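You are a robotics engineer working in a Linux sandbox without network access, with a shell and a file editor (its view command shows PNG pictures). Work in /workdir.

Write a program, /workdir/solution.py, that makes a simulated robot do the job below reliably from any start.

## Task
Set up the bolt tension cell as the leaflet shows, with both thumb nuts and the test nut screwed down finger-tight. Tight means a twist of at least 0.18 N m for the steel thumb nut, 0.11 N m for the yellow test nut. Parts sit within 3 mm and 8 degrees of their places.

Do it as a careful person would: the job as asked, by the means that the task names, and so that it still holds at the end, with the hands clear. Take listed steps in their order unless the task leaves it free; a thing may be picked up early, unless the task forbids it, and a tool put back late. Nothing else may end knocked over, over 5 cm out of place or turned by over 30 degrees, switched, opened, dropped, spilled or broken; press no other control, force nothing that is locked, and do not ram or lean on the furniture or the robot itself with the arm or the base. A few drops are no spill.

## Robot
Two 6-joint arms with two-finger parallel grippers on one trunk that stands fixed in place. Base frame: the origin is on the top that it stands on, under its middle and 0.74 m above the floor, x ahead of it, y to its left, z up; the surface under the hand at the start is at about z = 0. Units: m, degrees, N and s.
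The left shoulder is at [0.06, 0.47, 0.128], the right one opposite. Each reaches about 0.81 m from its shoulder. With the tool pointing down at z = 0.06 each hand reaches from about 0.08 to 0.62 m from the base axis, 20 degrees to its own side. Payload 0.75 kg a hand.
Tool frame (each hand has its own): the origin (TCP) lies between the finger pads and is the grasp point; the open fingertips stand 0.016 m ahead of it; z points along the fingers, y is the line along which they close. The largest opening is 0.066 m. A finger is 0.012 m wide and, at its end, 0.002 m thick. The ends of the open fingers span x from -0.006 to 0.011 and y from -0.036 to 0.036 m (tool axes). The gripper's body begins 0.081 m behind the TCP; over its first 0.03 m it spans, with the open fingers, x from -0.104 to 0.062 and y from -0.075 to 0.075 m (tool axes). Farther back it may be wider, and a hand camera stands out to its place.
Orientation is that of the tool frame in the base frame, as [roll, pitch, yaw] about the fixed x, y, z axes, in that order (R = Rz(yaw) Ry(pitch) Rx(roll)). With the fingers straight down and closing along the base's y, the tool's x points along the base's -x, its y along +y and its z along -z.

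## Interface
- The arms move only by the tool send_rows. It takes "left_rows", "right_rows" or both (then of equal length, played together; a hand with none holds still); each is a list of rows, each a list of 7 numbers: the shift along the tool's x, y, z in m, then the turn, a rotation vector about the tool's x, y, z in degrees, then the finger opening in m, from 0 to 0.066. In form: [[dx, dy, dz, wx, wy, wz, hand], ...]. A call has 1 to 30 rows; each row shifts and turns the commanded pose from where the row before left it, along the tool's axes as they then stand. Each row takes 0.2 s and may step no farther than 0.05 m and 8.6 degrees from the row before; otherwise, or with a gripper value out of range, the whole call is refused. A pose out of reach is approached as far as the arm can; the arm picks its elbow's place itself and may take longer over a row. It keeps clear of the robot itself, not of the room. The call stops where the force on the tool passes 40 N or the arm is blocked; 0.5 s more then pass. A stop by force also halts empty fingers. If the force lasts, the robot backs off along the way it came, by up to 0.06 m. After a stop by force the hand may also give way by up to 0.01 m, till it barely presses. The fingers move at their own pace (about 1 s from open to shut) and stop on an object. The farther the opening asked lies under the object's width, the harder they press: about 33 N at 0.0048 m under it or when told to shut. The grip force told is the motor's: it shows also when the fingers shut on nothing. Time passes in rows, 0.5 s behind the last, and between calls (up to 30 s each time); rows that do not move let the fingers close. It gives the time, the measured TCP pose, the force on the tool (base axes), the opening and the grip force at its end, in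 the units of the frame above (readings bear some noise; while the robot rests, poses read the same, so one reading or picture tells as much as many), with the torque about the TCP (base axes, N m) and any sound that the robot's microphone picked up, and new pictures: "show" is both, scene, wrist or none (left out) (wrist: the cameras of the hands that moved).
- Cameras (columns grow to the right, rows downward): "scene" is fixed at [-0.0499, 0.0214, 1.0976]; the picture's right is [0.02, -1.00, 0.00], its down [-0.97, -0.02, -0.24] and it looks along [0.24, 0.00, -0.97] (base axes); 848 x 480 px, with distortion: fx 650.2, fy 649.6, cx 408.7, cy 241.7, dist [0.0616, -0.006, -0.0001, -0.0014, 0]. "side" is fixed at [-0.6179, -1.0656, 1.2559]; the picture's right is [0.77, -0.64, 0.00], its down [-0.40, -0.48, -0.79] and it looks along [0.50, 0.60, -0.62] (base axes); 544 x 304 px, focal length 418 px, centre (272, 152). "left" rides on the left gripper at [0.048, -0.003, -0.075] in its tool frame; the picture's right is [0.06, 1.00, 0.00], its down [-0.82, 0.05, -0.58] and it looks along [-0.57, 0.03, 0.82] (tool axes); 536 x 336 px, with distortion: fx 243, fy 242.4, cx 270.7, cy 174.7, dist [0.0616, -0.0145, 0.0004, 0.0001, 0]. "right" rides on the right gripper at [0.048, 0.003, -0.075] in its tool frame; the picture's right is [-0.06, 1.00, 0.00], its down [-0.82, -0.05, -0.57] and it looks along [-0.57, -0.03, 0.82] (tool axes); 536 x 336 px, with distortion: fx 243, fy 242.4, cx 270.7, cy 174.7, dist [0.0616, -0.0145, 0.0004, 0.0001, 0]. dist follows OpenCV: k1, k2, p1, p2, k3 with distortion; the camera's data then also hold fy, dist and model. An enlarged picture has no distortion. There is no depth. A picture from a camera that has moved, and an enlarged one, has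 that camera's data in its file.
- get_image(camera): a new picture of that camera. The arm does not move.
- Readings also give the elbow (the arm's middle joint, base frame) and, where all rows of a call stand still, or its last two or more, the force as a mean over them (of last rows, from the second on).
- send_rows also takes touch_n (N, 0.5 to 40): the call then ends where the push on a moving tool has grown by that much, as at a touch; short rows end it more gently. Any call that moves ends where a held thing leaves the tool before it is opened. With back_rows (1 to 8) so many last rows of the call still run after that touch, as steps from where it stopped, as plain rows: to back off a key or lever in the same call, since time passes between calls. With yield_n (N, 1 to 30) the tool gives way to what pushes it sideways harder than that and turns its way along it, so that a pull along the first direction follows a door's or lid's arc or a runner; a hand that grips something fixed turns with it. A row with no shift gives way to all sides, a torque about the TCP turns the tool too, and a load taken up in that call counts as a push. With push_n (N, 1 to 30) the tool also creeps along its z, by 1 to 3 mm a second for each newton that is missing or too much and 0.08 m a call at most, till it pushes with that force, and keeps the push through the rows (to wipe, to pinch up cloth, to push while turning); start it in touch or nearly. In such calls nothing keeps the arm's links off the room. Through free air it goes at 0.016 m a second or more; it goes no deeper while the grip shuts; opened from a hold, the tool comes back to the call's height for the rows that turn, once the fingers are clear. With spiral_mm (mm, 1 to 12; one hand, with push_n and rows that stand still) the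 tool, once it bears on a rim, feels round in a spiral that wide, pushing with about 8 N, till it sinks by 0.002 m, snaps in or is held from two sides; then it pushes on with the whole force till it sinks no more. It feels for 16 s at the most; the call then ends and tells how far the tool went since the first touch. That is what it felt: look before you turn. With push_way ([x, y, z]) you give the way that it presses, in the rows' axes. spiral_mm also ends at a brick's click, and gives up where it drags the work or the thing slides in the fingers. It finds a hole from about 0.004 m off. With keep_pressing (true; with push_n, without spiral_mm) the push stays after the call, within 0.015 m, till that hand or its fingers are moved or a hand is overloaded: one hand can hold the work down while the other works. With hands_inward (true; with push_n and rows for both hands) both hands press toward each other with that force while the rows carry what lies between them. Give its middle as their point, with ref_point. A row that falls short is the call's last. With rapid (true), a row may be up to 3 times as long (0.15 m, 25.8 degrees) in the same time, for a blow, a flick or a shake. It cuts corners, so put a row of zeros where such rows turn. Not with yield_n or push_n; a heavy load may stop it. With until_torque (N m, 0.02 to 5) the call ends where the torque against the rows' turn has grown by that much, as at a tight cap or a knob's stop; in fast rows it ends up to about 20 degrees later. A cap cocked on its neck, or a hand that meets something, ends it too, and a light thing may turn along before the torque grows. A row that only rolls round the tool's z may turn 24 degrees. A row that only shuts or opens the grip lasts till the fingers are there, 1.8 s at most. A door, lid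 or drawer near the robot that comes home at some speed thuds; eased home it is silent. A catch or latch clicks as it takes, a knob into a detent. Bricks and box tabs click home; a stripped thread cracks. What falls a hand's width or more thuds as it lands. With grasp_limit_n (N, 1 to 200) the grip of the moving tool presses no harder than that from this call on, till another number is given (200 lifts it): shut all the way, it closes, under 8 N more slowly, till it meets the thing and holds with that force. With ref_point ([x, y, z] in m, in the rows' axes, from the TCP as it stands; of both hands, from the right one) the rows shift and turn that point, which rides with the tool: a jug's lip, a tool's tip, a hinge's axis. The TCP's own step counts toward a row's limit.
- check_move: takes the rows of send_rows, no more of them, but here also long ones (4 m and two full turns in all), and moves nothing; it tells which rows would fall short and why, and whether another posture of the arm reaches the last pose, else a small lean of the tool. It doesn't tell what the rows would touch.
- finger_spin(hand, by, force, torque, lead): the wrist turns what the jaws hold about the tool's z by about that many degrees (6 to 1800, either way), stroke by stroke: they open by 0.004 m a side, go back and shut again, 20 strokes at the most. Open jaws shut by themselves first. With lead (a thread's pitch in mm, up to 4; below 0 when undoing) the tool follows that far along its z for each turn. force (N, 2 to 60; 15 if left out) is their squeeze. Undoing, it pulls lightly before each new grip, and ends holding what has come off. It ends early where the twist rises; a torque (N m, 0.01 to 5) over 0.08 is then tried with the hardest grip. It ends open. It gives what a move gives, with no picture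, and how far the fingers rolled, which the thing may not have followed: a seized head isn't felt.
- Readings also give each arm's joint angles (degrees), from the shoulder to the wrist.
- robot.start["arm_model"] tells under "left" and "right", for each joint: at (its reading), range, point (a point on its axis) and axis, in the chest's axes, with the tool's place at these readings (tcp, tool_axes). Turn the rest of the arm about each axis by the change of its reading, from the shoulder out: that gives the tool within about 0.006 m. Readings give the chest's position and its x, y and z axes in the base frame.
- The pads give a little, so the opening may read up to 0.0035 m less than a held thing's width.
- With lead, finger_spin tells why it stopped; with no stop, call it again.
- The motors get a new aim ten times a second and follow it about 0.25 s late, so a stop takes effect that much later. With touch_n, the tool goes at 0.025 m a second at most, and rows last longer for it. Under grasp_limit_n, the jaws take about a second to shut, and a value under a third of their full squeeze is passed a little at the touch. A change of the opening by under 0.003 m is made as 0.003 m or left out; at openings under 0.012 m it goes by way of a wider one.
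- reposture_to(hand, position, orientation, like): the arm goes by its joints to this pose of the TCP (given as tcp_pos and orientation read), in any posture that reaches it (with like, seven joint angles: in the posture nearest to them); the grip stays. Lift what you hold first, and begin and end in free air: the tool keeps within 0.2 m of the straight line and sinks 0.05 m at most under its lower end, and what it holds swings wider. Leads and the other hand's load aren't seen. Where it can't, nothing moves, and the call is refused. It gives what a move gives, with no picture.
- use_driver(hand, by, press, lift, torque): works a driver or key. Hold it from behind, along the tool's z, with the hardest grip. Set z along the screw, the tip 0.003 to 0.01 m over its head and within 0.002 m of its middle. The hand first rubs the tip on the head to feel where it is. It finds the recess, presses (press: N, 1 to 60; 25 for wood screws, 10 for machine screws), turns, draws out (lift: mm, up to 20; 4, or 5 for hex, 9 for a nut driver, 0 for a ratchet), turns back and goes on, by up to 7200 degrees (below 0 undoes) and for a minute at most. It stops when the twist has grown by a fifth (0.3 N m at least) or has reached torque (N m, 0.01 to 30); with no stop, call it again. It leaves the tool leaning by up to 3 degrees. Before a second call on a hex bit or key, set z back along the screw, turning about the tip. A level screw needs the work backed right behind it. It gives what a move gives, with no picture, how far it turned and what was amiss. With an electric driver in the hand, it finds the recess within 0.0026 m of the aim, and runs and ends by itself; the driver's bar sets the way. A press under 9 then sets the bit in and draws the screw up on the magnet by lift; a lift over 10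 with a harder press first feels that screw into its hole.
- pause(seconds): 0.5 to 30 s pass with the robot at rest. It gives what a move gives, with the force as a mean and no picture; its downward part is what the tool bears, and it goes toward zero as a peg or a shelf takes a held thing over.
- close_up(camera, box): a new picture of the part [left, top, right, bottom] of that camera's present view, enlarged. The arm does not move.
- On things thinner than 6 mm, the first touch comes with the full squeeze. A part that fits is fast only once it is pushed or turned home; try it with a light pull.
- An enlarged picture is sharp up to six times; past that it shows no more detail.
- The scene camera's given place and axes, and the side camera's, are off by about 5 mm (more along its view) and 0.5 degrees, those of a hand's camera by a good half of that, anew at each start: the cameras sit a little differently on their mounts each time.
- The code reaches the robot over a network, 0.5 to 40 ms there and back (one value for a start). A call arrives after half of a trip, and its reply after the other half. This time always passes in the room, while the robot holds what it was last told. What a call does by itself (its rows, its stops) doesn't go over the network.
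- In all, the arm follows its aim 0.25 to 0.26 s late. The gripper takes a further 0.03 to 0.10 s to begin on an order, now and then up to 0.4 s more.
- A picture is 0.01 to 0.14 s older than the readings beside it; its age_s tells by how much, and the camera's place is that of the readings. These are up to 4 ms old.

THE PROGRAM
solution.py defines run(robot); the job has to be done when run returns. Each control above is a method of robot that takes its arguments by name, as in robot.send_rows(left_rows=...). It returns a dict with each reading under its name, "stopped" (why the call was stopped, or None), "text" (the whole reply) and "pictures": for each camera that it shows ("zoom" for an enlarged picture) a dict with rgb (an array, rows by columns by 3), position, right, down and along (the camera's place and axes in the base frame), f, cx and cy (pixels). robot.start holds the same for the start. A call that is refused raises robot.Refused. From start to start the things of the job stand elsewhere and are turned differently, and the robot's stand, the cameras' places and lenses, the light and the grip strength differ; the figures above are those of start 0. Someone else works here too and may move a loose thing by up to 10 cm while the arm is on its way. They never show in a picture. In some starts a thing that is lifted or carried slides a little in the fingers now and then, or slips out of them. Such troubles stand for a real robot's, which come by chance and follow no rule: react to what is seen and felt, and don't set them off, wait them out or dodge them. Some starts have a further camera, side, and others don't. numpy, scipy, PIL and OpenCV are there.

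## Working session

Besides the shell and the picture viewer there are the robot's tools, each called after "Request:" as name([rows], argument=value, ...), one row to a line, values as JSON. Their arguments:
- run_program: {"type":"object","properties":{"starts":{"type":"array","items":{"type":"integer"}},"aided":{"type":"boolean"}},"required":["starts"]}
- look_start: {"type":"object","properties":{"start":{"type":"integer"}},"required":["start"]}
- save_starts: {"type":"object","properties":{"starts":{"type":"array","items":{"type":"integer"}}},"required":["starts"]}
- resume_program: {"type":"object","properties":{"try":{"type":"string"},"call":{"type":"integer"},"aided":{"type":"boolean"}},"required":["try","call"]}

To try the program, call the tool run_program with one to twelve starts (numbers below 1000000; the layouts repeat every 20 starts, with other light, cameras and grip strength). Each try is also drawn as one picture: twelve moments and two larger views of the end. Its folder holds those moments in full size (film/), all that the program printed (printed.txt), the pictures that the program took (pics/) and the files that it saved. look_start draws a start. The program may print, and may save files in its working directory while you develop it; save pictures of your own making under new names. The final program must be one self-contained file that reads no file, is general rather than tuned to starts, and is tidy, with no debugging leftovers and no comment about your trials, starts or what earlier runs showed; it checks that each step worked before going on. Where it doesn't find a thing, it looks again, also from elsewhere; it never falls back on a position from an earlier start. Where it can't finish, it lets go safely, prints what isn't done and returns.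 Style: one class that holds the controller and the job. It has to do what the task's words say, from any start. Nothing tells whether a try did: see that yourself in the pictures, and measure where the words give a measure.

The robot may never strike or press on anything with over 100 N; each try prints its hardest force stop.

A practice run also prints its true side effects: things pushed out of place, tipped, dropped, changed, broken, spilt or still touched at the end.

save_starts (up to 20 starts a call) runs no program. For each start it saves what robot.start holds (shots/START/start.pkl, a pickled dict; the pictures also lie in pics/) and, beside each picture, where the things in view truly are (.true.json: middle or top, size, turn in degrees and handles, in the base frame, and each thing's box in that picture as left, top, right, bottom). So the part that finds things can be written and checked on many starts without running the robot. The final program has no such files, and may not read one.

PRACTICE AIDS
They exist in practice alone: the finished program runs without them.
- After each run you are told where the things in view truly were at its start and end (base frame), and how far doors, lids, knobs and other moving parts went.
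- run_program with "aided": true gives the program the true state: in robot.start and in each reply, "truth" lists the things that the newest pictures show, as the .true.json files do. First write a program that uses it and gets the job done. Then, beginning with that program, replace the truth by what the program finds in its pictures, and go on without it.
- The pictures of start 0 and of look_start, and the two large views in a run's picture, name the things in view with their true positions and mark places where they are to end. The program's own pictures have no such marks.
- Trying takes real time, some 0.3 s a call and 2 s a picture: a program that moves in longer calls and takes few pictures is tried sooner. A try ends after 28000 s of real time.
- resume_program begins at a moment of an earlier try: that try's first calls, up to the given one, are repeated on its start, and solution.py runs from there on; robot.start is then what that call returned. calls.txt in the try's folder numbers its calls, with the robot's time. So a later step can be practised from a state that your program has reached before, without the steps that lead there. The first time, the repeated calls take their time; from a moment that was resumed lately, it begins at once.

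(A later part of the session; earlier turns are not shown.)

```bash
cd /workdir && cat src/core.py
```

```text
from types import SimpleNamespace as Record

import cv2
import numpy as np
from scipy.spatial.transform import Rotation

DEG = np.pi / 180
X, Y, Z = np.eye(3)


# ------------------------------------------------------------------ poses

def turn(vector):
    return cv2.Rodrigues(np.asarray(vector, float))[0]


def turn_vector(R):
    return Rotation.from_matrix(R).as_rotvec()


def frame(R=None, p=(0, 0, 0)):
    T = np.eye(4)
    T[:3, :3] = np.eye(3) if R is None else R
    T[:3, 3] = p
    return T


def shift(x=0.0, y=0.0, z=0.0):
    return frame(p=(x, y, z))


def spin(axis, degrees):
    return frame(turn(axis * degrees * DEG))


def inverse(T):
    return frame(T[:3, :3].T, -T[:3, :3].T @ T[:3, 3])


def apply(T, points):
    return np.asarray(points, float) @ T[:3, :3].T + T[:3, 3]


def nudge(twist, pivot):
    """The motion that shifts by twist[:3] and turns by twist[3:] about the pivot."""
    R = turn(twist[3:])
    return frame(R, pivot + twist[:3] - R @ pivot)


def difference(A, B):
    """The twist, about B's origin, that takes B to A."""
    return np.r_[A[:3, 3] - B[:3, 3], turn_vector(A[:3, :3] @ B[:3, :3].T)]


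def unit(v):
    return v / np.linalg.norm(v, axis=-1, keepdims=True)


def spread(x=0.0, y=0.0, z=0.0, rx=0.0, ry=0.0, rz=0.0, axes=None):
    """Columns of the twists by which a pose may be off (mm and degrees)."""
    sizes = np.array([x, y, z, rx * DEG, ry * DEG, rz * DEG])
    L = np.diag(sizes)[:, sizes > 0]
    return L if axes is None else np.kron(np.eye(2), axes[:3, :3]) @ L


# ------------------------------------------------------------------ shapes

def join(*pieces):
    return {k: [e for p in pieces for e in p.get(k, [])] for k in ('lines', 'circles', 'walls', 'solids')}


def shape(*pieces):
    """Edges to be seen in pictures, and solids that hide them and stand in the hand's way."""
    return Record(**join(*pieces))


def circles(*rings, at=(0, 0)):
    return {'circles': [(np.array([*at, z]), r) for r, z in rings]}


def wall(r, z0, z1, at=(0, 0)):
    return {'walls': [(np.array(at, float), r, z0, z1)]}


def rectangle(a, b):
    return np.array([[a, b], [-a, b], [-a, -b], [a, -b]]) / 2


def hexagon(across):
    angles = (np.arange(6) * 60 + 30) * DEG
    return across / np.sqrt(3) * np.c_[np.cos(angles), np.sin(angles)]


def loop(polygon, *heights):
    return {'lines': [(np.r_[a, z], np.r_[b, z]) for z in heights
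                      for a, b in zip(polygon, np.roll(polygon, -1, 0))]}


def posts(polygon, z0, z1):
    return {'lines': [(np.r_[a, z0], np.r_[a, z1]) for a in polygon]}


def solid(z0, z1, outer, *holes):
    """A slab between two heights; outlines are convex polygons or (radius, x, y)."""
    return {'solids': [(z0, z1, outer, holes)]}


def crossing(outline, origin, rays, t0, t1, grow):
    """Clips the ray intervals to an outline that is grown by a margin."""
    o, d = origin[:, :2], rays[:, :2]
    if isinstance(outline, tuple):
        o = o - outline[1:]
        a = (d * d).sum(1) + 1e-12
        middle = -(o * d).sum(1) / a
        half = np.sqrt(np.maximum(middle ** 2 - ((o * o).sum(1) - (outline[0] + grow) ** 2) / a, 0))
        return np.maximum(t0, middle - half), np.minimum(t1, middle + half)
    normals = unit((np.roll(outline, -1, 0) - outline) @ [[0, -1], [1, 0]])
    rate = d @ normals.T + 1e-12
    t = ((outline * normals).sum(1) + grow - o @ normals.T) / rate
    return (np.maximum(t0, np.where(rate < 0, t, -np.inf).max(1)),
            np.minimum(t1, np.where(rate > 0, t, np.inf).min(1)))


def hidden(body, points, eye, margin=0.12):
    """Which points a body hides from the eye."""
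    back = inverse(body.T)
    origin = apply(back, points)
    rays = apply(back, eye) - origin
    length = np.linalg.norm(rays, axis=1)
    rays /= length[:, None]
    inside = np.zeros(len(points))
    for z0, z1, outer, holes in body.shape.solids:
        ends = (np.array([[z0 + margin], [z1 - margin]]) - origin[:, 2]) / (rays[:, 2] + 1e-12)
        t0, t1 = crossing(outer, origin, rays, np.maximum(ends.min(0), 0), np.minimum(ends.max(0), length), -margin)
        inside += np.maximum(t1 - t0, 0)
        for hole in holes:
            h0, h1 = crossing(hole, origin, rays, t0, t1, margin)
            inside -= np.maximum(h1 - h0, 0)
    return inside > 0.02


def outline_points(body, view, spacing):
    """Points and tangents, in the body's frame, along its edges about `spacing` pixels apart."""
    eye = apply(inverse(body.T), view.T[:3, 3])
    lines = list(body.shape.lines)
    for at, r, z0, z1 in body.shape.walls:
        way = eye[:2] - at
        far = np.linalg.norm(way)
        if far > 1.2 * r:
            for side in (-1, 1):
                angle = np.arctan2(way[1], way[0]) + side * np.arccos(r / far)
                foot = at + r * np.array([np.cos(angle), np.sin(angle)])
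                lines.append((np.r_[foot, z0], np.r_[foot, z1]))
    points, tangents = [], []
    for a, b in lines:
        way = unit(b - a)
        nearest = a + way * np.clip((eye - a) @ way, 0, np.linalg.norm(b - a)) - eye
        seen = np.linalg.norm(np.cross(b - a, unit(nearest))) * view.f / np.linalg.norm(nearest)
        n = int(np.clip(seen / spacing, 1, 300))
        points.append(a + (np.arange(n)[:, None] + 0.5) / n * (b - a))
        tangents.append(np.tile(way, (n, 1)))
    for centre, r in body.shape.circles:
        n = int(np.clip(6 * r * view.f / np.linalg.norm(centre - eye) / spacing, 10, 160))
        angles = np.arange(n) * 2 * np.pi / n
        points.append(centre + r * np.c_[np.cos(angles), np.sin(angles), np.zeros(n)])
        tangents.append(np.c_[-np.sin(angles), np.cos(angles), np.zeros(n)])
    groups = np.repeat(np.arange(len(points)), [len(p) for p in points])
    return np.vstack(points), np.vstack(tangents), groups


# ------------------------------------------------------------------ pictures

def make_view(picture):
    """A picture without distortion, with its camera's given pose in mm."""
    axes = np.array([picture['right'], picture['down'], picture['along']], float).T
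    u, _, vt = np.linalg.svd(axes)
    rgb = np.ascontiguousarray(picture['rgb'])
    centre = np.array([picture['cx'], picture['cy']], float) - 0.5
    if picture.get('dist') is not None:
        K = np.array([[picture['f'], 0, centre[0]], [0, picture.get('fy', picture['f']), centre[1]], [0, 0, 1]])
        square = K.copy()
        square[1, 1] = picture['f']
        rgb = cv2.undistort(rgb, K, np.asarray(picture['dist'], float), None, square)
    return Record(rgb=rgb, f=float(picture['f']), centre=centre, size=np.array(rgb.shape[1::-1]),
                  T=frame(u @ vt, 1000 * np.asarray(picture['position'], float)), shadow=None, only=None, cache={})


def project(view, points):
    local = apply(inverse(view.T), points)
    return local[..., :2] / np.maximum(local[..., 2:], 1e-3) * view.f + view.centre


def back_project(view, pixels, height):
    """Where the rays through these pixels meet a level plane."""
    pixels = np.asarray(pixels, float)
    rays = np.concatenate([(pixels - view.centre) / view.f, np.ones_like(pixels[..., :1])], -1) @ view.T[:3, :3].T
    return view.T[:3, 3] + rays * (height - view.T[2, 3]) / rays[..., 2:]


def smoothed(view, sigma):
    if sigma not in view.cache:
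        tone = 16 * np.sqrt(view.rgb.astype(np.float32) + 6)
        view.cache[sigma] = cv2.GaussianBlur(tone, (0, 0), sigma)
    return view.cache[sigma]


def edge_field(view, sigma):
    """Per pixel, the edge direction as a doubled angle, near length 1 on clear edges."""
    if ('field', sigma) not in view.cache:
        image = smoothed(view, sigma)
        gx, gy = (cv2.Sobel(image, cv2.CV_32F, dx, 1 - dx, ksize=1) / 2 for dx in (1, 0))
        xx, yy, xy = (gx * gx).sum(2), (gy * gy).sum(2), (gx * gy).sum(2)
        floor = max((5.0 / sigma) ** 2, 6 * np.median((xx + yy)[::4, ::4]))
        view.cache['field', sigma] = np.dstack([xx - yy, 2 * xy]) / (xx + yy + floor)[..., None]
    return view.cache['field', sigma]


def lookup(image, pixels):
    pixels = np.asarray(pixels, np.float32)
    return cv2.remap(image, pixels[..., 0], pixels[..., 1], cv2.INTER_LINEAR, borderMode=cv2.BORDER_REPLICATE)


def visible_edges(view, body, others=(), spacing=3.0, border=3):
    """The points of a body's edges that the view shows, with their pixels and image normals."""
    local, tangents, groups = outline_points(body, view, spacing)
    points = apply(body.T, local)
    pixels = project(view, points)
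    along = project(view, points + 0.05 * tangents @ body.T[:3, :3].T) - pixels
    depth = (points - view.T[:3, 3]) @ view.T[:3, 2]
    keep = (depth > 20) & (pixels > border).all(1) & (pixels < view.size - 1 - border).all(1)
    keep &= np.linalg.norm(along, axis=1) * depth > 0.005 * view.f
    keep &= view.only is None or view.only is body
    if view.shadow is not None:
        column, row = pixels[keep].astype(int).T
        beside = np.abs(apply(inverse(view.T @ view.hand), points[keep])[:, 1]) > view.between
        keep[keep] = ~(beside & (view.shadow[row, column] > 0))
    for other in [body] + [o for o in others if o is not body]:
        if keep.any():
            keep[keep] = ~hidden(other, points[keep], view.T[:3, 3])
    return Record(body=body, view=view, local=local[keep], pixels=pixels[keep], groups=groups[keep],
                  normals=unit(along[keep] @ [[0, 1], [-1, 0]]))


def doubled(normals):
    return np.c_[normals[:, 0] ** 2 - normals[:, 1] ** 2, 2 * normals[:, 0] * normals[:, 1]]


def support(edges, sigma=1.0):
    """Per edge point, how clearly the picture has an edge of that direction there (up to 1)."""
    if not len(edges.pixels):
        return np.zeros(0)
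    return (lookup(edge_field(edges.view, sigma), edges.pixels[None])[0] * doubled(edges.normals)).sum(1)


def best_shifts(view, pixels, normals, reach, sigma, count=1):
    """The image shifts, within reach, at which edge points find the most support: (score, shift)."""
    field = edge_field(view, sigma)
    reach = int(reach)
    low = np.floor(pixels.min(0)).astype(int) - 1
    size = np.ceil(pixels.max(0)).astype(int) + 2 - low
    template = np.zeros((size[1], size[0], 2), np.float32)
    column, row = (np.rint(pixels).astype(int) - low).T
    np.add.at(template, (row, column), doubled(normals) / len(pixels))
    corner = np.float32([[1, 0, reach - low[0]], [0, 1, reach - low[1]]])
    patch = cv2.warpAffine(field, corner, tuple(int(s) for s in size + 2 * reach), flags=cv2.INTER_NEAREST)
    scores = cv2.matchTemplate(patch, template, cv2.TM_CCORR)
    found = []
    for _ in range(count):
        _, score, _, at = cv2.minMaxLoc(scores)
        found.append((score, np.array(at, float) - reach))
        cv2.circle(scores, at, int(3 * sigma + 1), -1, -1)
    return found


def edge_candidates(edges, reach, sigma):
    """Along each normal, the offsets and strengths of the picture's edges."""
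    step = max(0.5, sigma / 2)
    offsets = np.arange(-np.ceil(reach / step) - 2, np.ceil(reach / step) + 3) * step
    pixels = edges.pixels[:, None] + offsets[:, None] * edges.normals[:, None]
    side = edges.normals[:, None] @ [[0, 1], [-1, 0]] * sigma
    image = smoothed(edges.view, sigma)
    before, middle, after = (lookup(image, pixels + k * side) for k in (-1, 0, 1))
    profile = (before + middle + after) / 3
    across = np.linalg.norm(profile[:, 2:] - profile[:, :-2], axis=2) / (2 * step)
    lengthwise = np.linalg.norm(after - before, axis=2)[:, 2:-2] / (2 * sigma)
    a, b, c = across[:, :-2], across[:, 1:-1], across[:, 2:]
    places = offsets[2:-2] + step * np.clip(0.5 * (a - c) / np.minimum(a - 2 * b + c, -1e-6), -0.5, 0.5)
    clear = np.maximum(b - 1.5 * lengthwise, 0) * sigma
    strength = np.where((b >= a) & (b > c), clear ** 2 / (clear ** 2 + 16) * (1 + clear / 20), 0)
    best = np.argsort(-strength, axis=1)[:, :5]
    return np.take_along_axis(places, best, 1), np.take_along_axis(strength, best, 1)


def fit(views, bodies, camera=None, windows=(6, 3, 1.5, 0.8), others=(), spacing=3.0):
    """Fits poses to the pictures' edges, from wide search windows (pixels) to narrow ones.

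    Bodies with a `free` spread move, and so does the views' one camera if `camera` has one;
    each is drawn towards its `prior` pose. Returns the covariance of each one's twist.
    """
    movers = [b for b in [camera] + list(bodies) if b is not None and b.free is not None]
    starts = np.cumsum([0] + [m.free.shape[1] for m in movers])
    spans = {id(m): slice(a, b) for m, a, b in zip(movers, starts, starts[1:])}
    mounts = [inverse(camera.T) @ v.T for v in views] if camera else None
    information = np.eye(starts[-1])
    for window in windows:
        sigma = 0.8 if window < 2 else 1.2 if window < 5 else 2.0
        found = [visible_edges(v, b, [*bodies, *others], spacing) for v in views for b in bodies]
        found = [e for e in found if len(e.pixels)]
        for e in found:
            e.places, e.strength = edge_candidates(e, 2.5 * window, sigma)
            e.share = 1 / np.sqrt(1 + np.bincount(e.groups)[e.groups] / 12)
        for width in window * np.array([1.0, 0.8, 0.65, 0.5]):
            information = np.eye(starts[-1])
            pull = np.concatenate([np.linalg.pinv(m.free) @ difference(m.prior, m.T) for m in movers])
            for e in found:
                points = apply(e.body.T, e.local)
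                local = apply(inverse(e.view.T), points)
                flat = local[:, :2] / local[:, 2:]
                moved = ((flat * e.view.f + e.view.centre - e.pixels) * e.normals).sum(1)
                misses = e.places - moved[:, None]
                belief = e.strength * np.exp(-0.5 * (misses / width) ** 2)
                total = belief.sum(1)
                miss = (belief * misses).sum(1) / (total + 1e-9)
                weight = e.share * total / (total + 0.2) / (width + 0.3) ** 2
                slope = np.c_[e.normals, -(e.normals * flat).sum(1)] * e.view.f / local[:, 2:] @ e.view.T[:3, :3].T
                J = np.zeros((len(points), starts[-1]))
                for mover, sign in ((e.body, 1), (camera, -1)):
                    if id(mover) in spans:
                        J[:, spans[id(mover)]] = sign * np.c_[slope, np.cross(points - mover.T[:3, 3], slope)] @ mover.free
                information += J.T @ (J * weight[:, None])
                pull += J.T @ (weight * miss)
            step = np.linalg.solve(information, pull)
            for m in movers:
                m.T = nudge(m.free @ step[spans[id(m)]], m.T[:3, 3]) @ m.T
            if camera:
                for view, mount in zip(views, mounts):
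                    view.T = camera.T @ mount
    covariance = np.linalg.inv(information)
    for m in movers:
        m.covariance = m.free @ covariance[spans[id(m)], spans[id(m)]] @ m.free.T


def body_of(form, T, free=None, prior=None):
    return Record(shape=form, T=T.copy(), free=free, prior=T.copy() if prior is None else prior.copy())


def agreement(views, bodies, others=()):
    """The mean support of the bodies' edges and the number of points it rests on."""
    values = np.concatenate([support(visible_edges(v, b, [*bodies, *others])) for v in views for b in bodies])
    return (float(values.mean()) if len(values) else 0.0), len(values)
```

```bash
cd /workdir && cat src/shapes.py src/robot_model.py
```

```text
from core import *

# ------------------------------------------------------------------ the things of the job
# A part has its origin in its middle and its z along its bore or shank. The board and the base
# have theirs on the table, with x along the line of the studs.

BOARD_TOP, BASE_TOP, POCKET_FLOOR, STUD_TOP, STUD = 12.0, 34.0, 24.0, 88.8, 55.0


def tube(outer, bore, z0, z1, bevel, bore_bevel):
    rims = ((outer - bevel, 0), (outer, bevel), (bore + bore_bevel, 0), (bore, bore_bevel))
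    waist = max(bevel, bore_bevel)
    return join(circles(*[rim for r, down in rims for rim in ((r, z0 + down), (r, z1 - down))]),
                wall(outer, z0 + bevel, z1 - bevel), solid(z0, z1, (outer - bevel, 0, 0), (bore + bore_bevel, 0, 0)),
                solid(z0 + waist, z1 - waist, (outer, 0, 0), (bore, 0, 0)))


def prism(outline, z0, z1, bevel, *holes):
    """A bevelled slab; `outline(inset)` gives its polygon."""
    return join(loop(outline(bevel), z0, z1), loop(outline(0), z0 + bevel, z1 - bevel),
                posts(outline(0), z0 + bevel, z1 - bevel), solid(z0, z1, outline(bevel), *holes),
                solid(z0 + bevel, z1 - bevel, outline(0), *holes))


def box(a, b):
    return lambda inset: rectangle(a - 2 * inset, b - 2 * inset)


def nut(across):
    return lambda inset: hexagon(across - 2 * inset)


def pin(r, z0, z1, tip_r, tip_length, at=(0, 0)):
    return join(circles((tip_r, z1), (r, z1 - tip_length), at=at), wall(r, z0, z1 - tip_length, at),
                solid(z0, z1 - tip_length, (r, *at)), solid(z0, z1, (tip_r, *at)))


def block(a, b, x, y, top):
    return solid(BOARD_TOP, top, rectangle(a, b) + (x, y))


BOARD = shape(loop(rectangle(800, 260), BOARD_TOP), solid(0, BOARD_TOP, rectangle(800, 260)),
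              loop(rectangle(170, 20) + (0, -117), BOARD_TOP),
              loop(rectangle(36, 36) + (-150, 50), 20), circles((11.5, 20), at=(-150, 50)), block(36, 36, -150, 50, 20),
              block(8, 50, 165, 55, 20), block(8, 50, 235, 55, 20),
              *[block(27, 27, x, y, 20) for x in (-74.5, 74.5) for y in (-39.5, 39.5)],
              *[pin(4, BOARD_TOP, 26, 3.2, 0.8, (x, -40)) for x in (-230, 230)],
              solid(BOARD_TOP, 21, (9, 150, -40)), solid(BOARD_TOP, 27, (5.5, 150, -40)))
BASE = shape(loop(rectangle(159.1, 89.1), BASE_TOP), loop(rectangle(160, 90), BASE_TOP - 0.7),
             loop(rectangle(39.6, 31.6), BASE_TOP), loop(rectangle(36.8, 28.8), BASE_TOP - 1.5, POCKET_FLOOR),
             solid(BOARD_TOP, BASE_TOP - 1.5, rectangle(160, 90), rectangle(36.8, 28.8)),
             solid(BOARD_TOP, BASE_TOP - 0.7, rectangle(160, 90), rectangle(38.4, 30.4)),
             solid(BOARD_TOP, BASE_TOP, rectangle(159.1, 89.1), rectangle(39.6, 31.6)),
             *[pin(3.97, BASE_TOP, STUD_TOP, 2.63, 2.2, (x, 0)) for x in (-STUD, STUD)])
TABLE = shape(solid(-30, 0, rectangle(3000, 3000)))
LEAFLET = shape(loop(rectangle(420, 297) + (0, 148.5), 0), solid(-30, -0.1, rectangle(420, 297) + (0, 148.5)))
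LEAFLET_ON_BOARD = shift(y=139, z=1) @ spin(X, 63)


def part_kind(name, form, mass, grips, depth, step=15, flips=True, warm=False, sides=((0, 90),)):
    """`grips` are (turn, width) across it, `depth` is how far the fingertips go below its top, `step`
    the turn after which it looks the same, `flips` whether either end may be up, `warm` whether it is
    yellow or orange, and `sides` the (turn, tip) after which it lies on its side."""
    hull = np.array([(*p, z) for z0, z1, outer, holes in form.solids for z in (z0, z1)
                     for outline in (outer, *holes) for p in points_along(outline)])
    faces = [(np.eye(4), range(0, step, 15 if step == 15 else 6))]
    faces += [(spin(Y, tip) @ spin(Z, turned), range(0, 180 if flips else 360, 10)) for turned, tip in sides]
    faces += [(spin(Y, 180), faces[0][1])] * (not flips and name != 'bolt')
    return Record(name=name, shape=form, hull=hull, height=np.ptp(hull[:, 2]), radius=np.linalg.norm(hull, axis=1).max(),
                  lever=np.abs(hull[:, :2]).max() if step > 15 else 3, mass=mass, grips=grips, depth=depth, step=step,
                  flips=flips, warm=warm, faces=faces)


def points_along(outline):
    if isinstance(outline, tuple):
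        angles = np.arange(16) * np.pi / 8
        return outline[0] * np.c_[np.cos(angles), np.sin(angles)] + outline[1:]
    return np.vstack([np.linspace(a, b, 1 + int(np.linalg.norm(b - a) / 5), endpoint=False)
                      for a, b in zip(outline, np.roll(outline, -1, 0))])


def all_round(width, step=15, first=0):
    return [(yaw, width) for yaw in range(first, 360, step)]


HOLDER = part_kind('holder', shape(prism(box(36, 28), -12, 12, 0.55, hexagon(21)), loop(hexagon(21), 12),
                                   loop(hexagon(18.8), 10.7), solid(-12, 4, rectangle(30, 26))),
                   0.17, all_round(28, 180) + all_round(36, 180, 90), 8.5, 180, False, sides=((0, 90), (90, 90)))
BOLT = part_kind('bolt', shape(prism(nut(18), -33.8, -26.2, 0.7), pin(5.85, -26.2, 33.8, 4.3, 2.4), circles((5.85, -26.2))),
                 0.07, all_round(12), 36, 60, False, True, ((0, 93),))
RING = part_kind('ring', shape(tube(21.7, 6.55, -11.1, 11.1, 0.9, 1.0),
                               circles((12.8, 11.2), (19.85, 11.2), (21.75, 7.8), (21.75, -7.8))),
                 0.23, all_round(43.4), 14, warm=True)
SLEEVE = part_kind('sleeve', shape(tube(8.95, 4.55, -18.6, 18.6, 0.6, 0.85)), 0.05, all_round(18), 16)
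PLATE = part_kind('plate', shape(prism(box(140, 40), -5, 5, 0.45, (12.3, 0, 0), (5.3, STUD, 0), (5.3, -STUD, 0)),
                                 circles((12.3, 5), (11.5, 4)),
                                 *[circles((5.3, 5), (4.45, 4), at=(x, 0)) for x in (-STUD, STUD)]),
                  0.4, all_round(40, 180), 8, 180, sides=())
THUMB_NUT = part_kind('thumb nut', shape(tube(13.05, 4.22, -3.5, 7.55, 0.6, 0.38), tube(7.5, 4.22, -7.55, -3.5, 0.4, 0.38)),
                      0.04, all_round(26), 10, flips=False)
BUSH = part_kind('bush', shape(tube(10.95, 6.55, -12.1, 12.1, 0.6, 1.0)), 0.05, all_round(22), 8, warm=True)
WASHER = part_kind('washer', shape(tube(13.68, 6.52, -2.05, 2.05, 0.48, 0.45)), 0.01, all_round(27.4), 6.5, sides=())
TEST_NUT = part_kind('test nut', shape(prism(nut(18), -5.4, 5.4, 0.55, (6.95, 0, 0)), circles((6.95, 5.4), (6.95, -5.4))),
                     0.02, all_round(18, 60, 30), 8, 60, warm=True)
KINDS = {k.name: k for k in (HOLDER, BOLT, RING, SLEEVE, PLATE, THUMB_NUT, BUSH, WASHER, TEST_NUT)}
from core import *

# ------------------------------------------------------------------ the arms

SHOULDERS = {'left': np.array([60.0, 470, 128]), 'right': np.array([60.0, -470, 128])}
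JOINT_AXES = (Z, Y, Y, Z, Y, Z)
LINKS = np.array([[0, 0, 0], [59.5, 0, 300], [0, 0, 300], [0, 0, 0], [0, 0, 0], [0, 0, 200]])
JOINT_LOW = np.array([-170, -100, 24, -170, 12, -170]) * DEG
JOINT_HIGH = np.array([170, 66, 168, 170, 122, 170]) * DEG
DOWN = frame(np.diag([-1.0, 1, -1]))
WIDEST = 66.0

JOINT_SCATTER = 0.1 * DEG
JOINT_CHOICES = np.array(list(np.ndindex(*[2] * 6))[1:])

# Sizes of the terms of error_terms; the last six change from posture to posture.
ERROR_SIZES = np.r_[[2.0] * 6, [0.8] * 5, 0.6, 0.6, 2, 2, 10, 10, 5, [0.6] * 3, [0.25] * 3]

# Corners of a finger's outline as the hand camera sees it; y counts outward from the pad.
FINGER = np.array([[12.3, 11.42, -6.47], [8.45, 0.06, 15.33], [-1.69, -0.13, 14.75], [-23.67, 6.1, -45.31]])
FINGER_SHADOW = np.array([[14.8, 400, -20.7], [14.8, 18.8, -20.7], *FINGER[1:3], [-33, 8.6, -70], [-33, 400, -70]])


def chain(side, q):
    """The tool's pose at these joint angles, and a point on each joint's axis and its direction."""
    R, p = np.eye(3), SHOULDERS[side]
    points, axes = [], []
    for angle, axis, link in zip(q, JOINT_AXES, LINKS):
        points.append(p)
        axes.append(R @ axis)
        R = R @ turn(axis * angle)
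        p = p + R @ link
    return frame(R, p), points, axes


def joints_for(side, poses):
    """The joint angles for one pose or many; the elbow is straight for those out of reach."""
    poses = np.asarray(poses)
    wrist = poses[..., :3, 3] - poses[..., :3, 2] * LINKS[5, 2] - SHOULDERS[side]
    upper, fore, crank = np.linalg.norm(LINKS[1]), LINKS[2, 2], np.arctan2(LINKS[1, 0], LINKS[1, 2])
    bend = np.arccos(np.clip(((wrist ** 2).sum(-1) - upper ** 2 - fore ** 2) / (2 * upper * fore), -1, 1))
    swing = np.arctan2(wrist[..., 1], wrist[..., 0])
    lean = (np.arctan2(np.hypot(wrist[..., 0], wrist[..., 1]), wrist[..., 2])
            - np.arctan2(fore * np.sin(bend), upper + fore * np.cos(bend)))
    forearm = Rotation.from_euler('ZY', np.stack([swing, lean + bend], -1).reshape(-1, 2)).as_matrix()
    M = (forearm.transpose(0, 2, 1) @ poses[..., :3, :3].reshape(-1, 3, 3)).reshape(poses.shape[:-2] + (3, 3))
    return np.stack([swing, lean - crank, bend + crank, np.arctan2(M[..., 1, 2], M[..., 0, 2]),
                     np.arccos(np.clip(M[..., 2, 2], -1, 1)), np.arctan2(M[..., 2, 1], -M[..., 2, 0])], -1)


def joint_room(q):
    """Degrees left to the nearest joint limit."""
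    return np.minimum(q - JOINT_LOW, JOINT_HIGH - q).min(-1) / DEG


def joint_lag(side, q, load):
    """How far each joint's command has to lead it while it turns backward and forward, with a load in kg."""
    T, points, axes = chain(side, q)
    elbow, tool = (np.cross(p - points[1], -Z) @ axes[1] / 300 for p in (points[2], T[:3, 3]))
    backward = [-0.16, -0.89 - 1.24 * elbow - (0.51 + 0.95 * load) * tool, -0.78 - 0.4 * load, -0.2, -0.27, -0.22]
    forward = [0.18, 0.3 - 0.29 * elbow - (0.24 + 0.3 * load) * tool, 0.1, 0.2, 0.24, 0.22]
    return np.array([backward, forward]) * DEG


def error_terms(side, q):
    """Twists of the tool per unit of joint offset, sag, stand tilt, link length, stand shift and the rest."""
    T, points, axes = chain(side, q)
    tcp = T[:3, 3]

    def about(axis, point):
        return np.r_[np.cross(axis, tcp - point), axis] * DEG

    joints = [about(a, p) for a, p in zip(axes, points)]
    loads = ((1, points[2]), (1, points[3]), (2, points[3]), (3, tcp), (4, tcp))
    sags = [joints[j] * (np.cross(Z, load - points[j]) @ axes[j]) / 300 for j, load in loads]
    lengths = [np.r_[unit(points[j + 1] - points[j]), 0, 0, 0] for j in (1, 2)]
    return np.array([*joints, *sags, about(X, points[0]), about(Y, points[0]), *lengths,
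                     *np.eye(6)[:3], *np.eye(6)[:3], *(np.eye(6)[3:] * DEG)]).T


def both_fingers(points, opening):
    return [(np.asarray(points) + [0, opening / 2, 0]) * [1, side, 1] for side in (-1, 1)]


def hand_points(opening):
    """Points over the fingers, the gripper's body, its camera and the wrist, in the tool's frame."""
    finger = []
    for back in (0, 3, 6, 10, 15, 21, 28, 36, 45, 55, 66, 78, 90):
        xs = np.linspace(-2.5 - 0.37 * back, 9 + 0.18 * back, 3 + back // 12)
        ys = np.linspace(0.1 * max(back - 15, 0), 2 + 0.48 * back, 2 + back // 15)
        finger += [(x, y, 15.6 - back) for x in xs for y in ys]
    body = [(x, y, z) for x in np.linspace(-104, 62, 12) for y in np.linspace(-75, 75, 11) for z in (-81, -111)]
    camera = [(x, y, z) for x in (38, 52, 68) for y in (-22, 0, 22) for z in (-64, -90)]
    wrist = [(x, y, z) for x in (-55, 0, 55) for y in (-55, 0, 55) for z in (-150, -195, -240)]
    return np.vstack(both_fingers(finger, opening) + [body, camera, wrist])


def blend(A, B, share):
    return nudge(difference(B, A) * share, A[:3, 3]) @ A


def between(side, A, B, share):
    """A pose on the straight line from A to B, turned as the joints would turn it."""
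    q0, q1 = joints_for(side, [A, B])
    return frame(chain(side, q0 + share * (q1 - q0))[0][:3, :3], A[:3, 3] + share * (B - A)[:3, 3])


def within_reach(side, pose):
    """The pose, leant towards or away from the shoulder as little as the arm needs to get there."""
    axis = unit(np.cross(pose[:3, 3] - SHOULDERS[side], Z))
    leant = np.array([nudge(np.r_[0, 0, 0, axis * a * DEG], pose[:3, 3]) @ pose for a in sorted(range(-30, 31, 3), key=abs)])
    return leant[np.argmax(np.minimum(joint_room(joints_for(side, leant)), 3))]


def arch(heights):
    """The indices of the corners of the lowest arch over these heights."""
    corners = [0]
    while corners[-1] < len(heights) - 1:
        k = corners[-1]
        slopes = (heights[k + 1:] - heights[k]) / np.arange(1, len(heights) - k)
        corners.append(len(heights) - 1 - int(np.argmax(slopes[::-1])))
    return corners


def raised(T, height):
    return shift(z=height) @ T


def tilt(T):
    return np.arccos(np.clip(T[2, 2], -1, 1)) / DEG


def outside(outline, points):
    """How far points lie outside an outline, seen along z."""
    if isinstance(outline, tuple):
        return np.hypot(points[..., 0] - outline[1], points[..., 1] - outline[2]) - outline[0]
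    normals = unit((np.roll(outline, -1, 0) - outline) @ [[0, -1], [1, 0]])
    return (points[..., :2] @ normals.T - (outline * normals).sum(1)).max(-1)


def gap(body, points):
    """The distance of each point from a body's solids, holes left aside; below zero inside."""
    local = apply(inverse(body.T), points)
    return np.min([np.maximum(outside(outer, local), np.maximum(z0 - local[..., 2], local[..., 2] - z1))
                   for z0, z1, outer, _ in body.shape.solids], 0)
```

```bash
cd /workdir && cat src/job.py
```

```text
from core import *
from shapes import *
from robot_model import *


HOVER = 3.5
GRIP_POINT = np.array([0, 0, 11.0])


class Trouble(Exception):
    """A step did not go as planned."""


class TensionCellJob:
    """Drives both arms, keeps track of the parts and builds the cell."""

    def __init__(self, robot):
        self.robot = robot
        self.arms = {side: Record(side=side, opening=WIDEST, lag=np.zeros((2, 6)), mount=None, held=None, grip=None,
                                  errors=np.zeros(len(ERROR_SIZES)), doubt=np.diag(ERROR_SIZES ** 2),
                                  seen_at=None, parked=False) for side in SHOULDERS}
        self.note(robot.start)
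        for side, arm in self.arms.items():
            arm.command = arm.reading
            arm.given_mount = inverse(arm.reading) @ make_view(robot.start['pictures'][side]).T
        self.board = self.base = None
        self.furniture = [body_of(TABLE, np.eye(4))]
        self.parts = []

    def say(self, *words):
        pass

    # -------------------------------------------------------------- moving

    def note(self, reply):
        for side, arm in self.arms.items():
            R = Rotation.from_euler('xyz', reply[side + '_orientation'], degrees=True).as_matrix()
            arm.reading = frame(R, 1000 * np.array(reply[side + '_tcp_pos']))
            arm.q = joints_for(side, arm.reading)
            arm.width = 1000 * reply[side + '_grip_width']
            arm.twist = -np.dot(reply[side + '_moment'], R[:, 2])
        return reply

    def true_pose(self, arm, reading=None):
        """Where the tool really is, by what the hand camera has taught about this arm."""
        reading = arm.reading if reading is None else reading
        return nudge(error_terms(arm.side, joints_for(arm.side, reading)) @ arm.errors, reading[:3, 3]) @ reading

    def reading_for(self, arm, pose):
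        reading = pose
        for _ in range(4):
            reading = nudge(difference(pose, self.true_pose(arm, reading)), reading[:3, 3]) @ reading
        return reading

    def rows_to(self, arm, *commands):
        """Rows through these commanded poses, rounded as the robot rounds them."""
        rows = []
        for goal in commands:
            start, step = arm.command, difference(goal, arm.command)
            n = int(max(np.linalg.norm(step[:3]) / 45, np.linalg.norm(step[3:]) / (8 * DEG))) + 1
            for k in range(n):
                row = inverse(arm.command) @ blend(start, goal, (k + 1) / n)
                rows.append(self.row(arm, row[:3, 3], turn_vector(row[:3, :3]) / DEG))
        return rows

    def rows_rolling(self, arm, degrees, pace):
        n = int(abs(degrees) / pace) + 1
        return [self.row(arm, np.zeros(3), Z * degrees / n) for _ in range(n)]

    def row(self, arm, move, twist):
        move, twist = np.round(move, 1), np.round(twist, 2)
        arm.command = arm.command @ frame(turn(twist * DEG), move)
        return [*(move / 1000).tolist(), *twist.tolist(), arm.opening / 1000]

    def play(self, arm, rows, **options):
        """Returns whether the torque that was asked for ended the rows; raises at any other stop."""
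        for first in range(0, len(rows), 30):
            reply = self.note(self.robot.send_rows(**{arm.side + '_rows': rows[first:first + 30]}, **options))
            if reply['stopped'] or 'commanded pose is now' in reply['text']:
                arm.command = arm.reading
                if 'torque grew' in reply['text']:
                    return True
                raise Trouble(f"the {arm.side} arm stopped: {reply['stopped']}")
        return False

    def send(self, arm, commands):
        self.play(arm, self.rows_to(arm, *commands))

    def anchor(self, arm):
        """Sets the command outright to one that holds the arm where it is."""
        arm.command = self.lead(arm, arm.q, 0)
        angles = Rotation.from_matrix(arm.command[:3, :3]).as_euler('xyz', degrees=True)
        self.note(self.robot.reposture_to(hand=arm.side, position=(arm.command[:3, 3] / 1000).tolist(),
                                          orientation=angles.tolist()))

    def lead(self, arm, q, way):
        """The command that brings the joints to q when they turn this way (-1, 1, or 0 to hold)."""
        lag = joint_lag(arm.side, q, arm.held.kind.mass if arm.held else 0) + arm.lag
        return chain(arm.side, q + lag.mean(0) + way * (lag[1] - lag[0]) / 2)[0]

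    def learn_lag(self, arm, q, way):
        short = np.clip(q - arm.q, -0.6 * DEG, 0.6 * DEG) * (np.abs(way) > 0.9)
        arm.lag = 0.95 * arm.lag + short * np.where([way < 0, way > 0], 0.35, 0.2)

    def follow(self, arm, goals, speed):
        """Goes through true poses in straight lines at about `speed` mm a row."""
        start, q, commands = arm.reading, arm.q, []
        for goal in goals:
            end = self.reading_for(arm, goal)
            q0, q1 = q, joints_for(arm.side, end)
            if joint_room(q1) < -4:
                raise Trouble(f"a pose is out of the {arm.side} arm's reach")
            n = int(max(np.linalg.norm(difference(end, start)[:3]), 4 * np.abs(q1 - q0).max() / DEG) / speed) + 1
            shares = np.arange(1, n + 1) / n
            for share in shares if n < 3 else np.r_[0.3 / n, shares[:-1], 1 - 0.4 / n, 1 - 0.1 / n, 1]:
                last, q = q, joints_for(arm.side, between(arm.side, start, end, share))
                way = np.where(np.abs(q1 - q0) > 0.12 * DEG, np.sign(q - last), 0)
                commands.append(self.lead(arm, q, way))
            start = end
        self.send(arm, commands + commands[-1:])
        return q, way

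    def creep(self, arm, goal, spot, within, tries, yaw_lever, height_share=0.25):
        """Brings a spot of the tool's frame to its goal. Any joint that turns scatters a little,
        so each correction uses only those that are worth it. Returns the weighted miss in mm."""
        weights = np.array([1, 1, height_share, 20, 20, yaw_lever])
        for attempt in range(tries + 1):
            now = self.true_pose(arm) @ frame(p=spot)
            miss = difference(goal @ frame(p=spot), now) * weights
            self.say('   creep', miss / weights * [1, 1, 1, 57.3, 57.3, 57.3], round(np.linalg.norm(miss), 2))
            if np.linalg.norm(miss) < within or attempt == tries:
                break
            _, points, axes = chain(arm.side, arm.q)
            J = np.array([np.r_[np.cross(a, now[:3, 3] - p), a] * weights for p, a in zip(points, axes)]).T
            scatter = (J ** 2).sum(0) * JOINT_SCATTER ** 2
            steps = [np.linalg.lstsq(J * used, miss, rcond=1e-6)[0] * used for used in JOINT_CHOICES]
            step = min(steps, key=lambda s: ((J @ s - miss) ** 2).sum() + scatter @ (s != 0))
            q, way = arm.q + step, np.sign(step)
            n = 2 + int(np.linalg.norm(miss / weights) / 2)
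            self.send(arm, [self.lead(arm, q - step * k / n, way) for k in range(n - 1, -1, -1)])
            self.learn_lag(arm, q, way)
        return np.linalg.norm(miss)

    def swung(self, arm, pose, height):
        """The pose that a turn of the shoulder alone makes of this one, so much higher."""
        _, points, axes = chain(arm.side, joints_for(arm.side, pose))
        angle = height / np.cross(axes[1], pose[:3, 3] - points[1])[2]
        return nudge(np.r_[0, 0, 0, axes[1] * angle], points[1]) @ pose

    def dip(self, arm, depth):
        """Lowers the tool by the shoulder alone, which keeps its aim best."""
        step = np.eye(6)[1] * (joints_for(arm.side, self.swung(arm, arm.reading, -depth)) - arm.q)
        n = 2 + int(depth / 1.2)
        self.send(arm, [self.lead(arm, arm.q + step * k / n, np.sign(step)) for k in range(n + 1)])

    def set_fingers(self, arm, opening):
        arm.opening = float(np.clip(opening, 0, WIDEST))
        self.send(arm, [arm.command] * 2)

    def obstacles(self, *skip):
        return [b for b in self.furniture + self.parts if b.T is not None and all(b is not s for s in skip)]

    def clearance(self, points, *skip):
        return min(gap(b, points).min() for b in self.obstacles(*skip))

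    def travel(self, arm, goal, speed=22):
        """Rises as far as the things on the way demand, crosses over and sinks to the goal."""
        for other in self.arms.values():
            if other is not arm and not other.parked:
                self.park(other)
        arm.parked = False
        self.cross(arm, goal, speed)

    def cross(self, arm, goal, speed):
        start = self.true_pose(arm)
        arm.lag *= 0.5
        points = hand_points(max(arm.width, arm.opening))
        if arm.held:
            points = np.vstack([points, apply(arm.grip, arm.held.kind.hull)])
        q0, q1 = joints_for(arm.side, [start, goal])
        n = 3 + int(max(np.linalg.norm((goal - start)[:2, 3]) / 12, np.abs(q1 - q0).max() / DEG / 8))
        poses = np.array([between(arm.side, start, goal, share) for share in np.linspace(0, 1, n)])
        clouds = np.array([apply(pose, points) for pose in poses])
        lifts, low = np.zeros(n), np.arange(n)
        while len(low) and lifts.max() < 220:
            raised_clouds = clouds[low] + lifts[low, None, None] * Z
            low = low[np.min([gap(b, raised_clouds).min(1) for b in self.obstacles(arm.held)], 0) < 12]
            lifts[low] += 8
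        lifts = np.maximum(lifts, np.maximum(np.r_[lifts[1:], 0], np.r_[0, lifts[:-1]]))
        corners = [within_reach(arm.side, raised(poses[k], lifts[k])) for k in arch(lifts) if lifts[k] > 0]
        self.follow(arm, corners + [goal], speed)

    def park(self, arm):
        side = np.sign(SHOULDERS[arm.side][1])
        self.cross(arm, shift(250, side * 680, 230) @ spin(Z, side * 45) @ DOWN, 28)
        arm.parked = True

    # -------------------------------------------------------------- looking with a hand

    def hand_view(self, arm, focus=None, across=70):
        """A picture of the hand camera, whole or enlarged around a point, placed by the arm's model."""
        size = np.array(self.robot.start['pictures'][arm.side]['rgb'].shape[1::-1], float)
        box = np.r_[0, 0, size]
        if focus is not None:
            whole = Record(**{**vars(make_view(self.robot.start['pictures'][arm.side])), 'T': self.true_pose(arm) @ arm.mount})
            half = size / 2 * np.clip(across * whole.f / np.linalg.norm(focus - whole.T[:3, 3]) / size[1], 0.2, 1)
            middle = np.clip(project(whole, focus), half, size - half)
            box = np.r_[middle - half, middle + half]
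        view = make_view(self.robot.close_up(camera=arm.side, box=box.tolist())['pictures']['zoom'])
        if arm.mount is not None:
            view.T = arm.mount
            shadow = np.zeros(view.rgb.shape[:2], np.uint8)
            for outline in both_fingers(FINGER_SHADOW, max(arm.width - 1.5, 0)):
                cv2.fillPoly(shadow, [np.clip(project(view, outline), -3e4, 3e4).astype(np.int32)], 1)
            reach = int(2 + view.f / 150)
            view.shadow = cv2.dilate(shadow, np.ones((2 * reach + 1,) * 2))
            view.between = arm.width / 2 - 0.5
            view.hand = inverse(arm.mount)
            view.T = self.true_pose(arm) @ arm.mount
        return view

    def find_mount(self, arm):
        """Measures the camera's place on the hand from the fingers' outlines at three openings."""
        shots = []
        for opening in (WIDEST, 40, 18):
            self.set_fingers(arm, opening)
            view = self.hand_view(arm)
            view.T = arm.given_mount
            edges = [e for f in both_fingers(FINGER, arm.width) for e in zip(f, f[1:])]
            view.only = body_of(shape({'lines': edges}), np.eye(4))
            shots.append(view)
        camera = body_of(None, arm.given_mount, spread(3, 3, 3, 0.3, 0.3, 0.3))
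        fit(shots, [v.only for v in shots], camera, (10, 8, 5, 3, 2, 1.2, 0.8))
        arm.mount = camera.T
        self.say('mount', difference(camera.T, arm.given_mount) * [1, 1, 1, 57.3, 57.3, 57.3], agreement(shots, [v.only for v in shots]))
        self.set_fingers(arm, WIDEST)

    def look(self, arm, subject=None, focus=None, across=70):
        """Takes pictures, and from them the pose of what the hand holds, of the hand and of the subject."""
        views = [self.hand_view(arm)] + ([] if focus is None else [self.hand_view(arm, focus, across)])
        if arm.held:
            self.fit_held(arm, views)
        self.fit_hand(arm, views, subject)
        return views

    def fit_hand(self, arm, views, subject):
        moved = 90 if arm.seen_at is None else np.linalg.norm(arm.q - arm.seen_at) / DEG
        keep = np.r_[np.ones(len(ERROR_SIZES) - 6), [0.95 * np.exp(-moved / 25)] * 6]
        arm.errors = arm.errors * keep
        arm.doubt = arm.doubt * np.outer(keep, keep) + np.diag((1 - keep ** 2) * ERROR_SIZES ** 2)
        arm.seen_at = arm.q
        terms = error_terms(arm.side, arm.q)
        doubt = terms @ arm.doubt @ terms.T
        guess = self.true_pose(arm)
        carried = [body_of(arm.held.shape, guess @ arm.grip)] if arm.held else []
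        trials = []
        for start in self.hand_starts(arm, views[0], guess, doubt, carried):
            hand = body_of(None, start, np.linalg.cholesky(doubt), guess)
            bodies = [body_of(b.shape, b.T, b.free, b.prior) for b in self.landmarks(arm)]
            for view in views:
                view.T = start @ arm.mount
            fit(views[:1], bodies, hand, (6, 4, 2.5), carried, 5)
            trials.append((agreement(views[:1], bodies, carried)[0], len(trials), hand, bodies))
        _, _, hand, bodies = max(trials)
        for view in views:
            view.T = hand.T @ arm.mount
        carried = [body_of(arm.held.shape, hand.T @ arm.grip)] if arm.held else []
        fit(views, bodies, hand, (3, 1.8, 1.1, 0.8), carried)
        score, count = agreement(views, bodies, carried)
        self.say('  look', arm.side, round(score, 2), count, difference(hand.T, guess) * [1, 1, 1, 57.3, 57.3, 57.3], np.sqrt(np.diag(hand.covariance)) * [1, 1, 1, 57.3, 57.3, 57.3])
        if score > 0.3:
            gain = arm.doubt @ terms.T @ np.linalg.inv(doubt)
            arm.errors = arm.errors + gain @ difference(hand.T, guess)
            arm.doubt = arm.doubt - 0.95 * gain @ (doubt - hand.covariance) @ gain.T
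            for known, fitted in zip(self.landmarks(arm), bodies):
                if known is subject:
                    known.T = fitted.T
        for view in views:
            view.T = self.true_pose(arm) @ arm.mount
        if arm.held:
            arm.held.T = self.true_pose(arm) @ arm.grip

    def landmarks(self, arm):
        return [self.board, self.base] + [p for p in self.parts if p.T is not None and p is not arm.held]

    def hand_starts(self, arm, view, guess, doubt, carried):
        """Poses to start the fit from; a pose that is much in doubt is first searched for in the picture."""
        sizes = np.sqrt(np.diag(doubt))
        reach = 2.5 * view.f * (np.linalg.norm(sizes[:2]) / (guess[2, 3] + 60) + np.linalg.norm(sizes[3:5]))
        starts = [guess]
        for roll in (-4, 0, 4) if sizes[5] > DEG else (0,) if reach > 8 else ():
            view.T = guess @ arm.mount @ spin(Z, roll)
            bodies = self.landmarks(arm)
            edges = [visible_edges(view, b, bodies + carried, 4) for b in bodies]
            pixels, normals = np.vstack([e.pixels for e in edges]), np.vstack([e.normals for e in edges])
            if len(pixels) > 20:
                for _, (u, v) in best_shifts(view, pixels, normals, min(reach, 45), 2.0, 2):
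                    starts.append(view.T @ frame(turn(np.array([v, -u, 0]) / view.f)) @ inverse(arm.mount))
        return starts

    def fit_held(self, arm, views):
        tool = self.true_pose(arm)
        part = body_of(arm.held.shape, tool @ arm.grip, spread(1.5, 0.5, 1.0, 1.0, 3, 2, tool))
        fit(views[:1], [part], None, (4, 2.5))
        fit(views, [part], None, (3, 1.8, 1.1, 0.8))
        grip = inverse(tool) @ part.T
        self.say('  held', np.round(agreement(views, [part]), 2), difference(grip, arm.grip) * [1, 1, 1, 57.3, 57.3, 57.3], np.sqrt(np.diag(part.covariance)) * [1, 1, 1, 57.3, 57.3, 57.3])
        arm.grip = grip

    def calibrate(self, arm):
        """Learns the arm's errors from views of the board in different postures."""
        side = np.sign(SHOULDERS[arm.side][1])
        y = self.base.T[1, 3]
        for k, (x, out, z, yaw, pitch) in enumerate(((300, 110, 170, 0, 0), (300, 110, 170, -60, 0), (300, 230, 150, 50, 0),
                                                    (370, 290, 130, -40, -20), (230, 280, 130, -90, 15), (300, 90, 150, -60, -20))):
            self.travel(arm, shift(x, side * max(side * y + out, 60), z) @ spin(Z, side * yaw) @ spin(Y, pitch) @ DOWN)
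            if k == 0:
                self.find_mount(arm)
            self.look(arm)

    # -------------------------------------------------------------- planning

    def grasps(self, part, pitches, at_middle=False):
        """Tool poses in the part's frame, each with the width it closes on and a cost."""
        k = part.kind
        height = 0 if at_middle else k.height / 2 - k.depth + 4.5
        return [Record(T=shift(z=height) @ spin(Z, yaw) @ spin(Y, pitch) @ DOWN @ shift(x=-1.5 * (len(pitches) > 1), z=-11),
                       width=width, within=1.2 if len(pitches) > 1 else 0.7, cost=(pitch / 18) ** 2) for yaw, width in k.grips for pitch in pitches]

    def plan(self, part, goals, grasps, lift):
        """The best arm, grasp and goal such that the hand gets to both ends and `lift` above them."""
        options = []
        for arm in self.arms.values():
            picks = np.array([part.T @ g.T for g in grasps])
            places = np.array([[goal @ g.T for goal in goals] for g in grasps])
            cost_pick, cost_place = self.strain(arm, picks, 45), self.strain(arm, places, lift)
            swing = np.abs(joints_for(arm.side, places)[..., 5] - joints_for(arm.side, picks)[:, None, 5])
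            costs = (cost_pick + [g.cost for g in grasps])[:, None] + cost_place + 0.05 * swing
            options += [(costs[i, j], arm, grasps[i], goals[j]) for i, j in zip(*np.nonzero(np.isfinite(costs)))]
        best, known = None, {}

        def crowding(pose, width):
            key = (*np.round(pose[:3].ravel(), 1), width)
            if key not in known:
                points = apply(pose, hand_points(min(width + 12, WIDEST)))
                known[key] = (np.inf if self.clearance(points, part) < 0.5
                              else 0.3 * max(6 - self.clearance(points + 6 * Z, part), 0) ** 2)
            return known[key]

        for cost, arm, grasp, goal in sorted(options, key=lambda o: o[0]):
            if best and cost >= best.cost:
                break
            cost += crowding(part.T @ grasp.T, grasp.width)
            if cost < (best.cost if best else np.inf):
                cost += crowding(goal @ grasp.T, grasp.width)
            if cost < (best.cost if best else np.inf):
                best = Record(cost=cost, arm=arm, grasp=grasp, goal=goal)
        return best

    def strain(self, arm, poses, lift):
        """A cost that grows as poses, and those above them, near the arm's limits."""
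        q = joints_for(arm.side, np.array([poses, raised(poses, lift)]))
        room = joint_room(q).min(0)
        return np.where(room > 7, (np.maximum(28 - room, 0) / 12) ** 2 + 0.1 * q[0, ..., 5] ** 2, np.inf)

    # -------------------------------------------------------------- picking and placing

    def pick(self, arm, part, grasp):
        def over(height):
            pose = part.T @ grasp.T
            up = unit(Z - pose[:3, 1] * pose[2, 1])
            depth = (apply(part.T, part.kind.hull) @ up).max() - apply(pose, [3, 0, 16]) @ up
            return frame(p=up * (depth + height)) @ pose

        arm.opening = min(grasp.width + 24, WIDEST)
        self.travel(arm, over(30))
        self.look(arm, part, part.T[:3, 3], 80)
        arm.opening = min(grasp.width + 12, WIDEST)
        self.follow(arm, [over(6)], 8)
        self.look(arm, part, part.T[:3, 3], 55)
        self.creep(arm, over(6), GRIP_POINT, 1.5, 2, 10)
        self.follow(arm, [raised(part.T @ grasp.T, 1)], 4)
        self.creep(arm, part.T @ grasp.T, GRIP_POINT, grasp.within, 5, 10, 0.7)
        self.say(' grasp miss', difference(inverse(part.T) @ self.true_pose(arm), grasp.T) * [1, 1, 1, 57.3, 57.3, 57.3])
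        self.set_fingers(arm, 0)
        self.say(' width', arm.width, grasp.width)
        arm.held, arm.grip = part, inverse(self.true_pose(arm)) @ part.T
        arm.grip[1, 3] = inverse(grasp.T)[1, 3]
        self.follow(arm, [raised(self.true_pose(arm), 20)], 5)
        self.look(arm, None, self.held_pose(arm)[:3, 3], 55)

    def held_pose(self, arm):
        return self.true_pose(arm) @ arm.grip

    def line_up(self, arm, entry, guide):
        """Brings the held part's lower end to just over `entry()`, where it first meets its seat."""
        foot = np.array([0, 0, -arm.held.kind.height / 2])
        self.travel(arm, raised(entry(), 25) @ inverse(arm.grip))
        self.look(arm, guide, apply(entry(), foot) + 15 * Z, 80)
        self.follow(arm, [self.swung(arm, entry() @ inverse(arm.grip), HOVER + 2.5)], 5)
        for _ in range(4):
            self.look(arm, guide, apply(entry(), foot) + 4 * Z, 60)
            hover = self.swung(arm, entry() @ inverse(arm.grip), HOVER)
            aim = (arm, hover, apply(arm.grip, foot))
            if self.creep(*aim, 0.9, 0, arm.held.kind.lever) < 0.9:
                break
            self.creep(*aim, 0.6, 4, arm.held.kind.lever)

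    def press_down(self, arm, pose, beyond):
        """Lowers the held part to a pose and presses on a little; returns how far above the pose it stays."""
        self.follow(arm, [raised(pose, -beyond) @ inverse(arm.grip)], 2.5)
        self.say('  pressed', difference(self.held_pose(arm), pose) * [1, 1, 1, 57.3, 57.3, 57.3])
        return self.held_pose(arm)[2, 3] - pose[2, 3]

    def wiggle(self, arm, size):
        middle = arm.command
        angles = np.arange(12) * 60 * DEG
        twists = [[size * np.cos(a), size * np.sin(a), 0, 0, 0, size * np.sin(1.5 * a) / 40] for a in angles]
        self.send(arm, [nudge(np.array(t), middle[:3, 3]) @ middle for t in twists] + [middle])
        self.say('  wiggled', self.held_pose(arm)[:3, 3])

    def insert(self, arm, entry, seat, guide):
        for _ in range(4):
            self.line_up(arm, entry, guide)
            self.dip(arm, self.held_pose(arm)[2, 3] - entry()[2, 3] + 3)
            self.say('  dipped', difference(self.held_pose(arm), entry()) * [1, 1, 1, 57.3, 57.3, 57.3])
            travel = entry()[2, 3] - seat()[2, 3]
            for pose, slack in [(raised(entry(), -7), 3)] * int(travel > 12) + [(seat(), 1.2)]:
                if self.press_down(arm, pose, 2) > slack and self.press_down(arm, pose, 6) > slack:
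                    self.wiggle(arm, 2.5)
                    if self.held_pose(arm)[2, 3] > pose[2, 3] + slack:
                        break
            else:
                return
            self.follow(arm, [raised(entry(), 8) @ inverse(arm.grip)], 4)
        raise Trouble(f'the {arm.held.name} does not go home')

    def release(self, arm):
        part = arm.held
        part.T = self.held_pose(arm)
        self.send(arm, [self.lead(arm, arm.q, 0)] * 2)
        self.set_fingers(arm, arm.width + 12)
        arm.held = None
        self.follow(arm, [raised(self.true_pose(arm), 35)], 6)
        part.prior, part.free = part.T, spread(1, 1, 1.5, 1.5, 1.5, 3)
        views = self.look(arm, part, part.T[:3, 3], 70)
        self.say(' released', part.name, difference(inverse(self.base.T) @ part.T, np.eye(4)) * [1, 1, 1, 57.3, 57.3, 57.3], agreement(views, [part], self.landmarks(arm)))
        part.prior, part.free = part.T, spread(0.5, 0.5, 0.3, 0.5, 0.5, 1)
```

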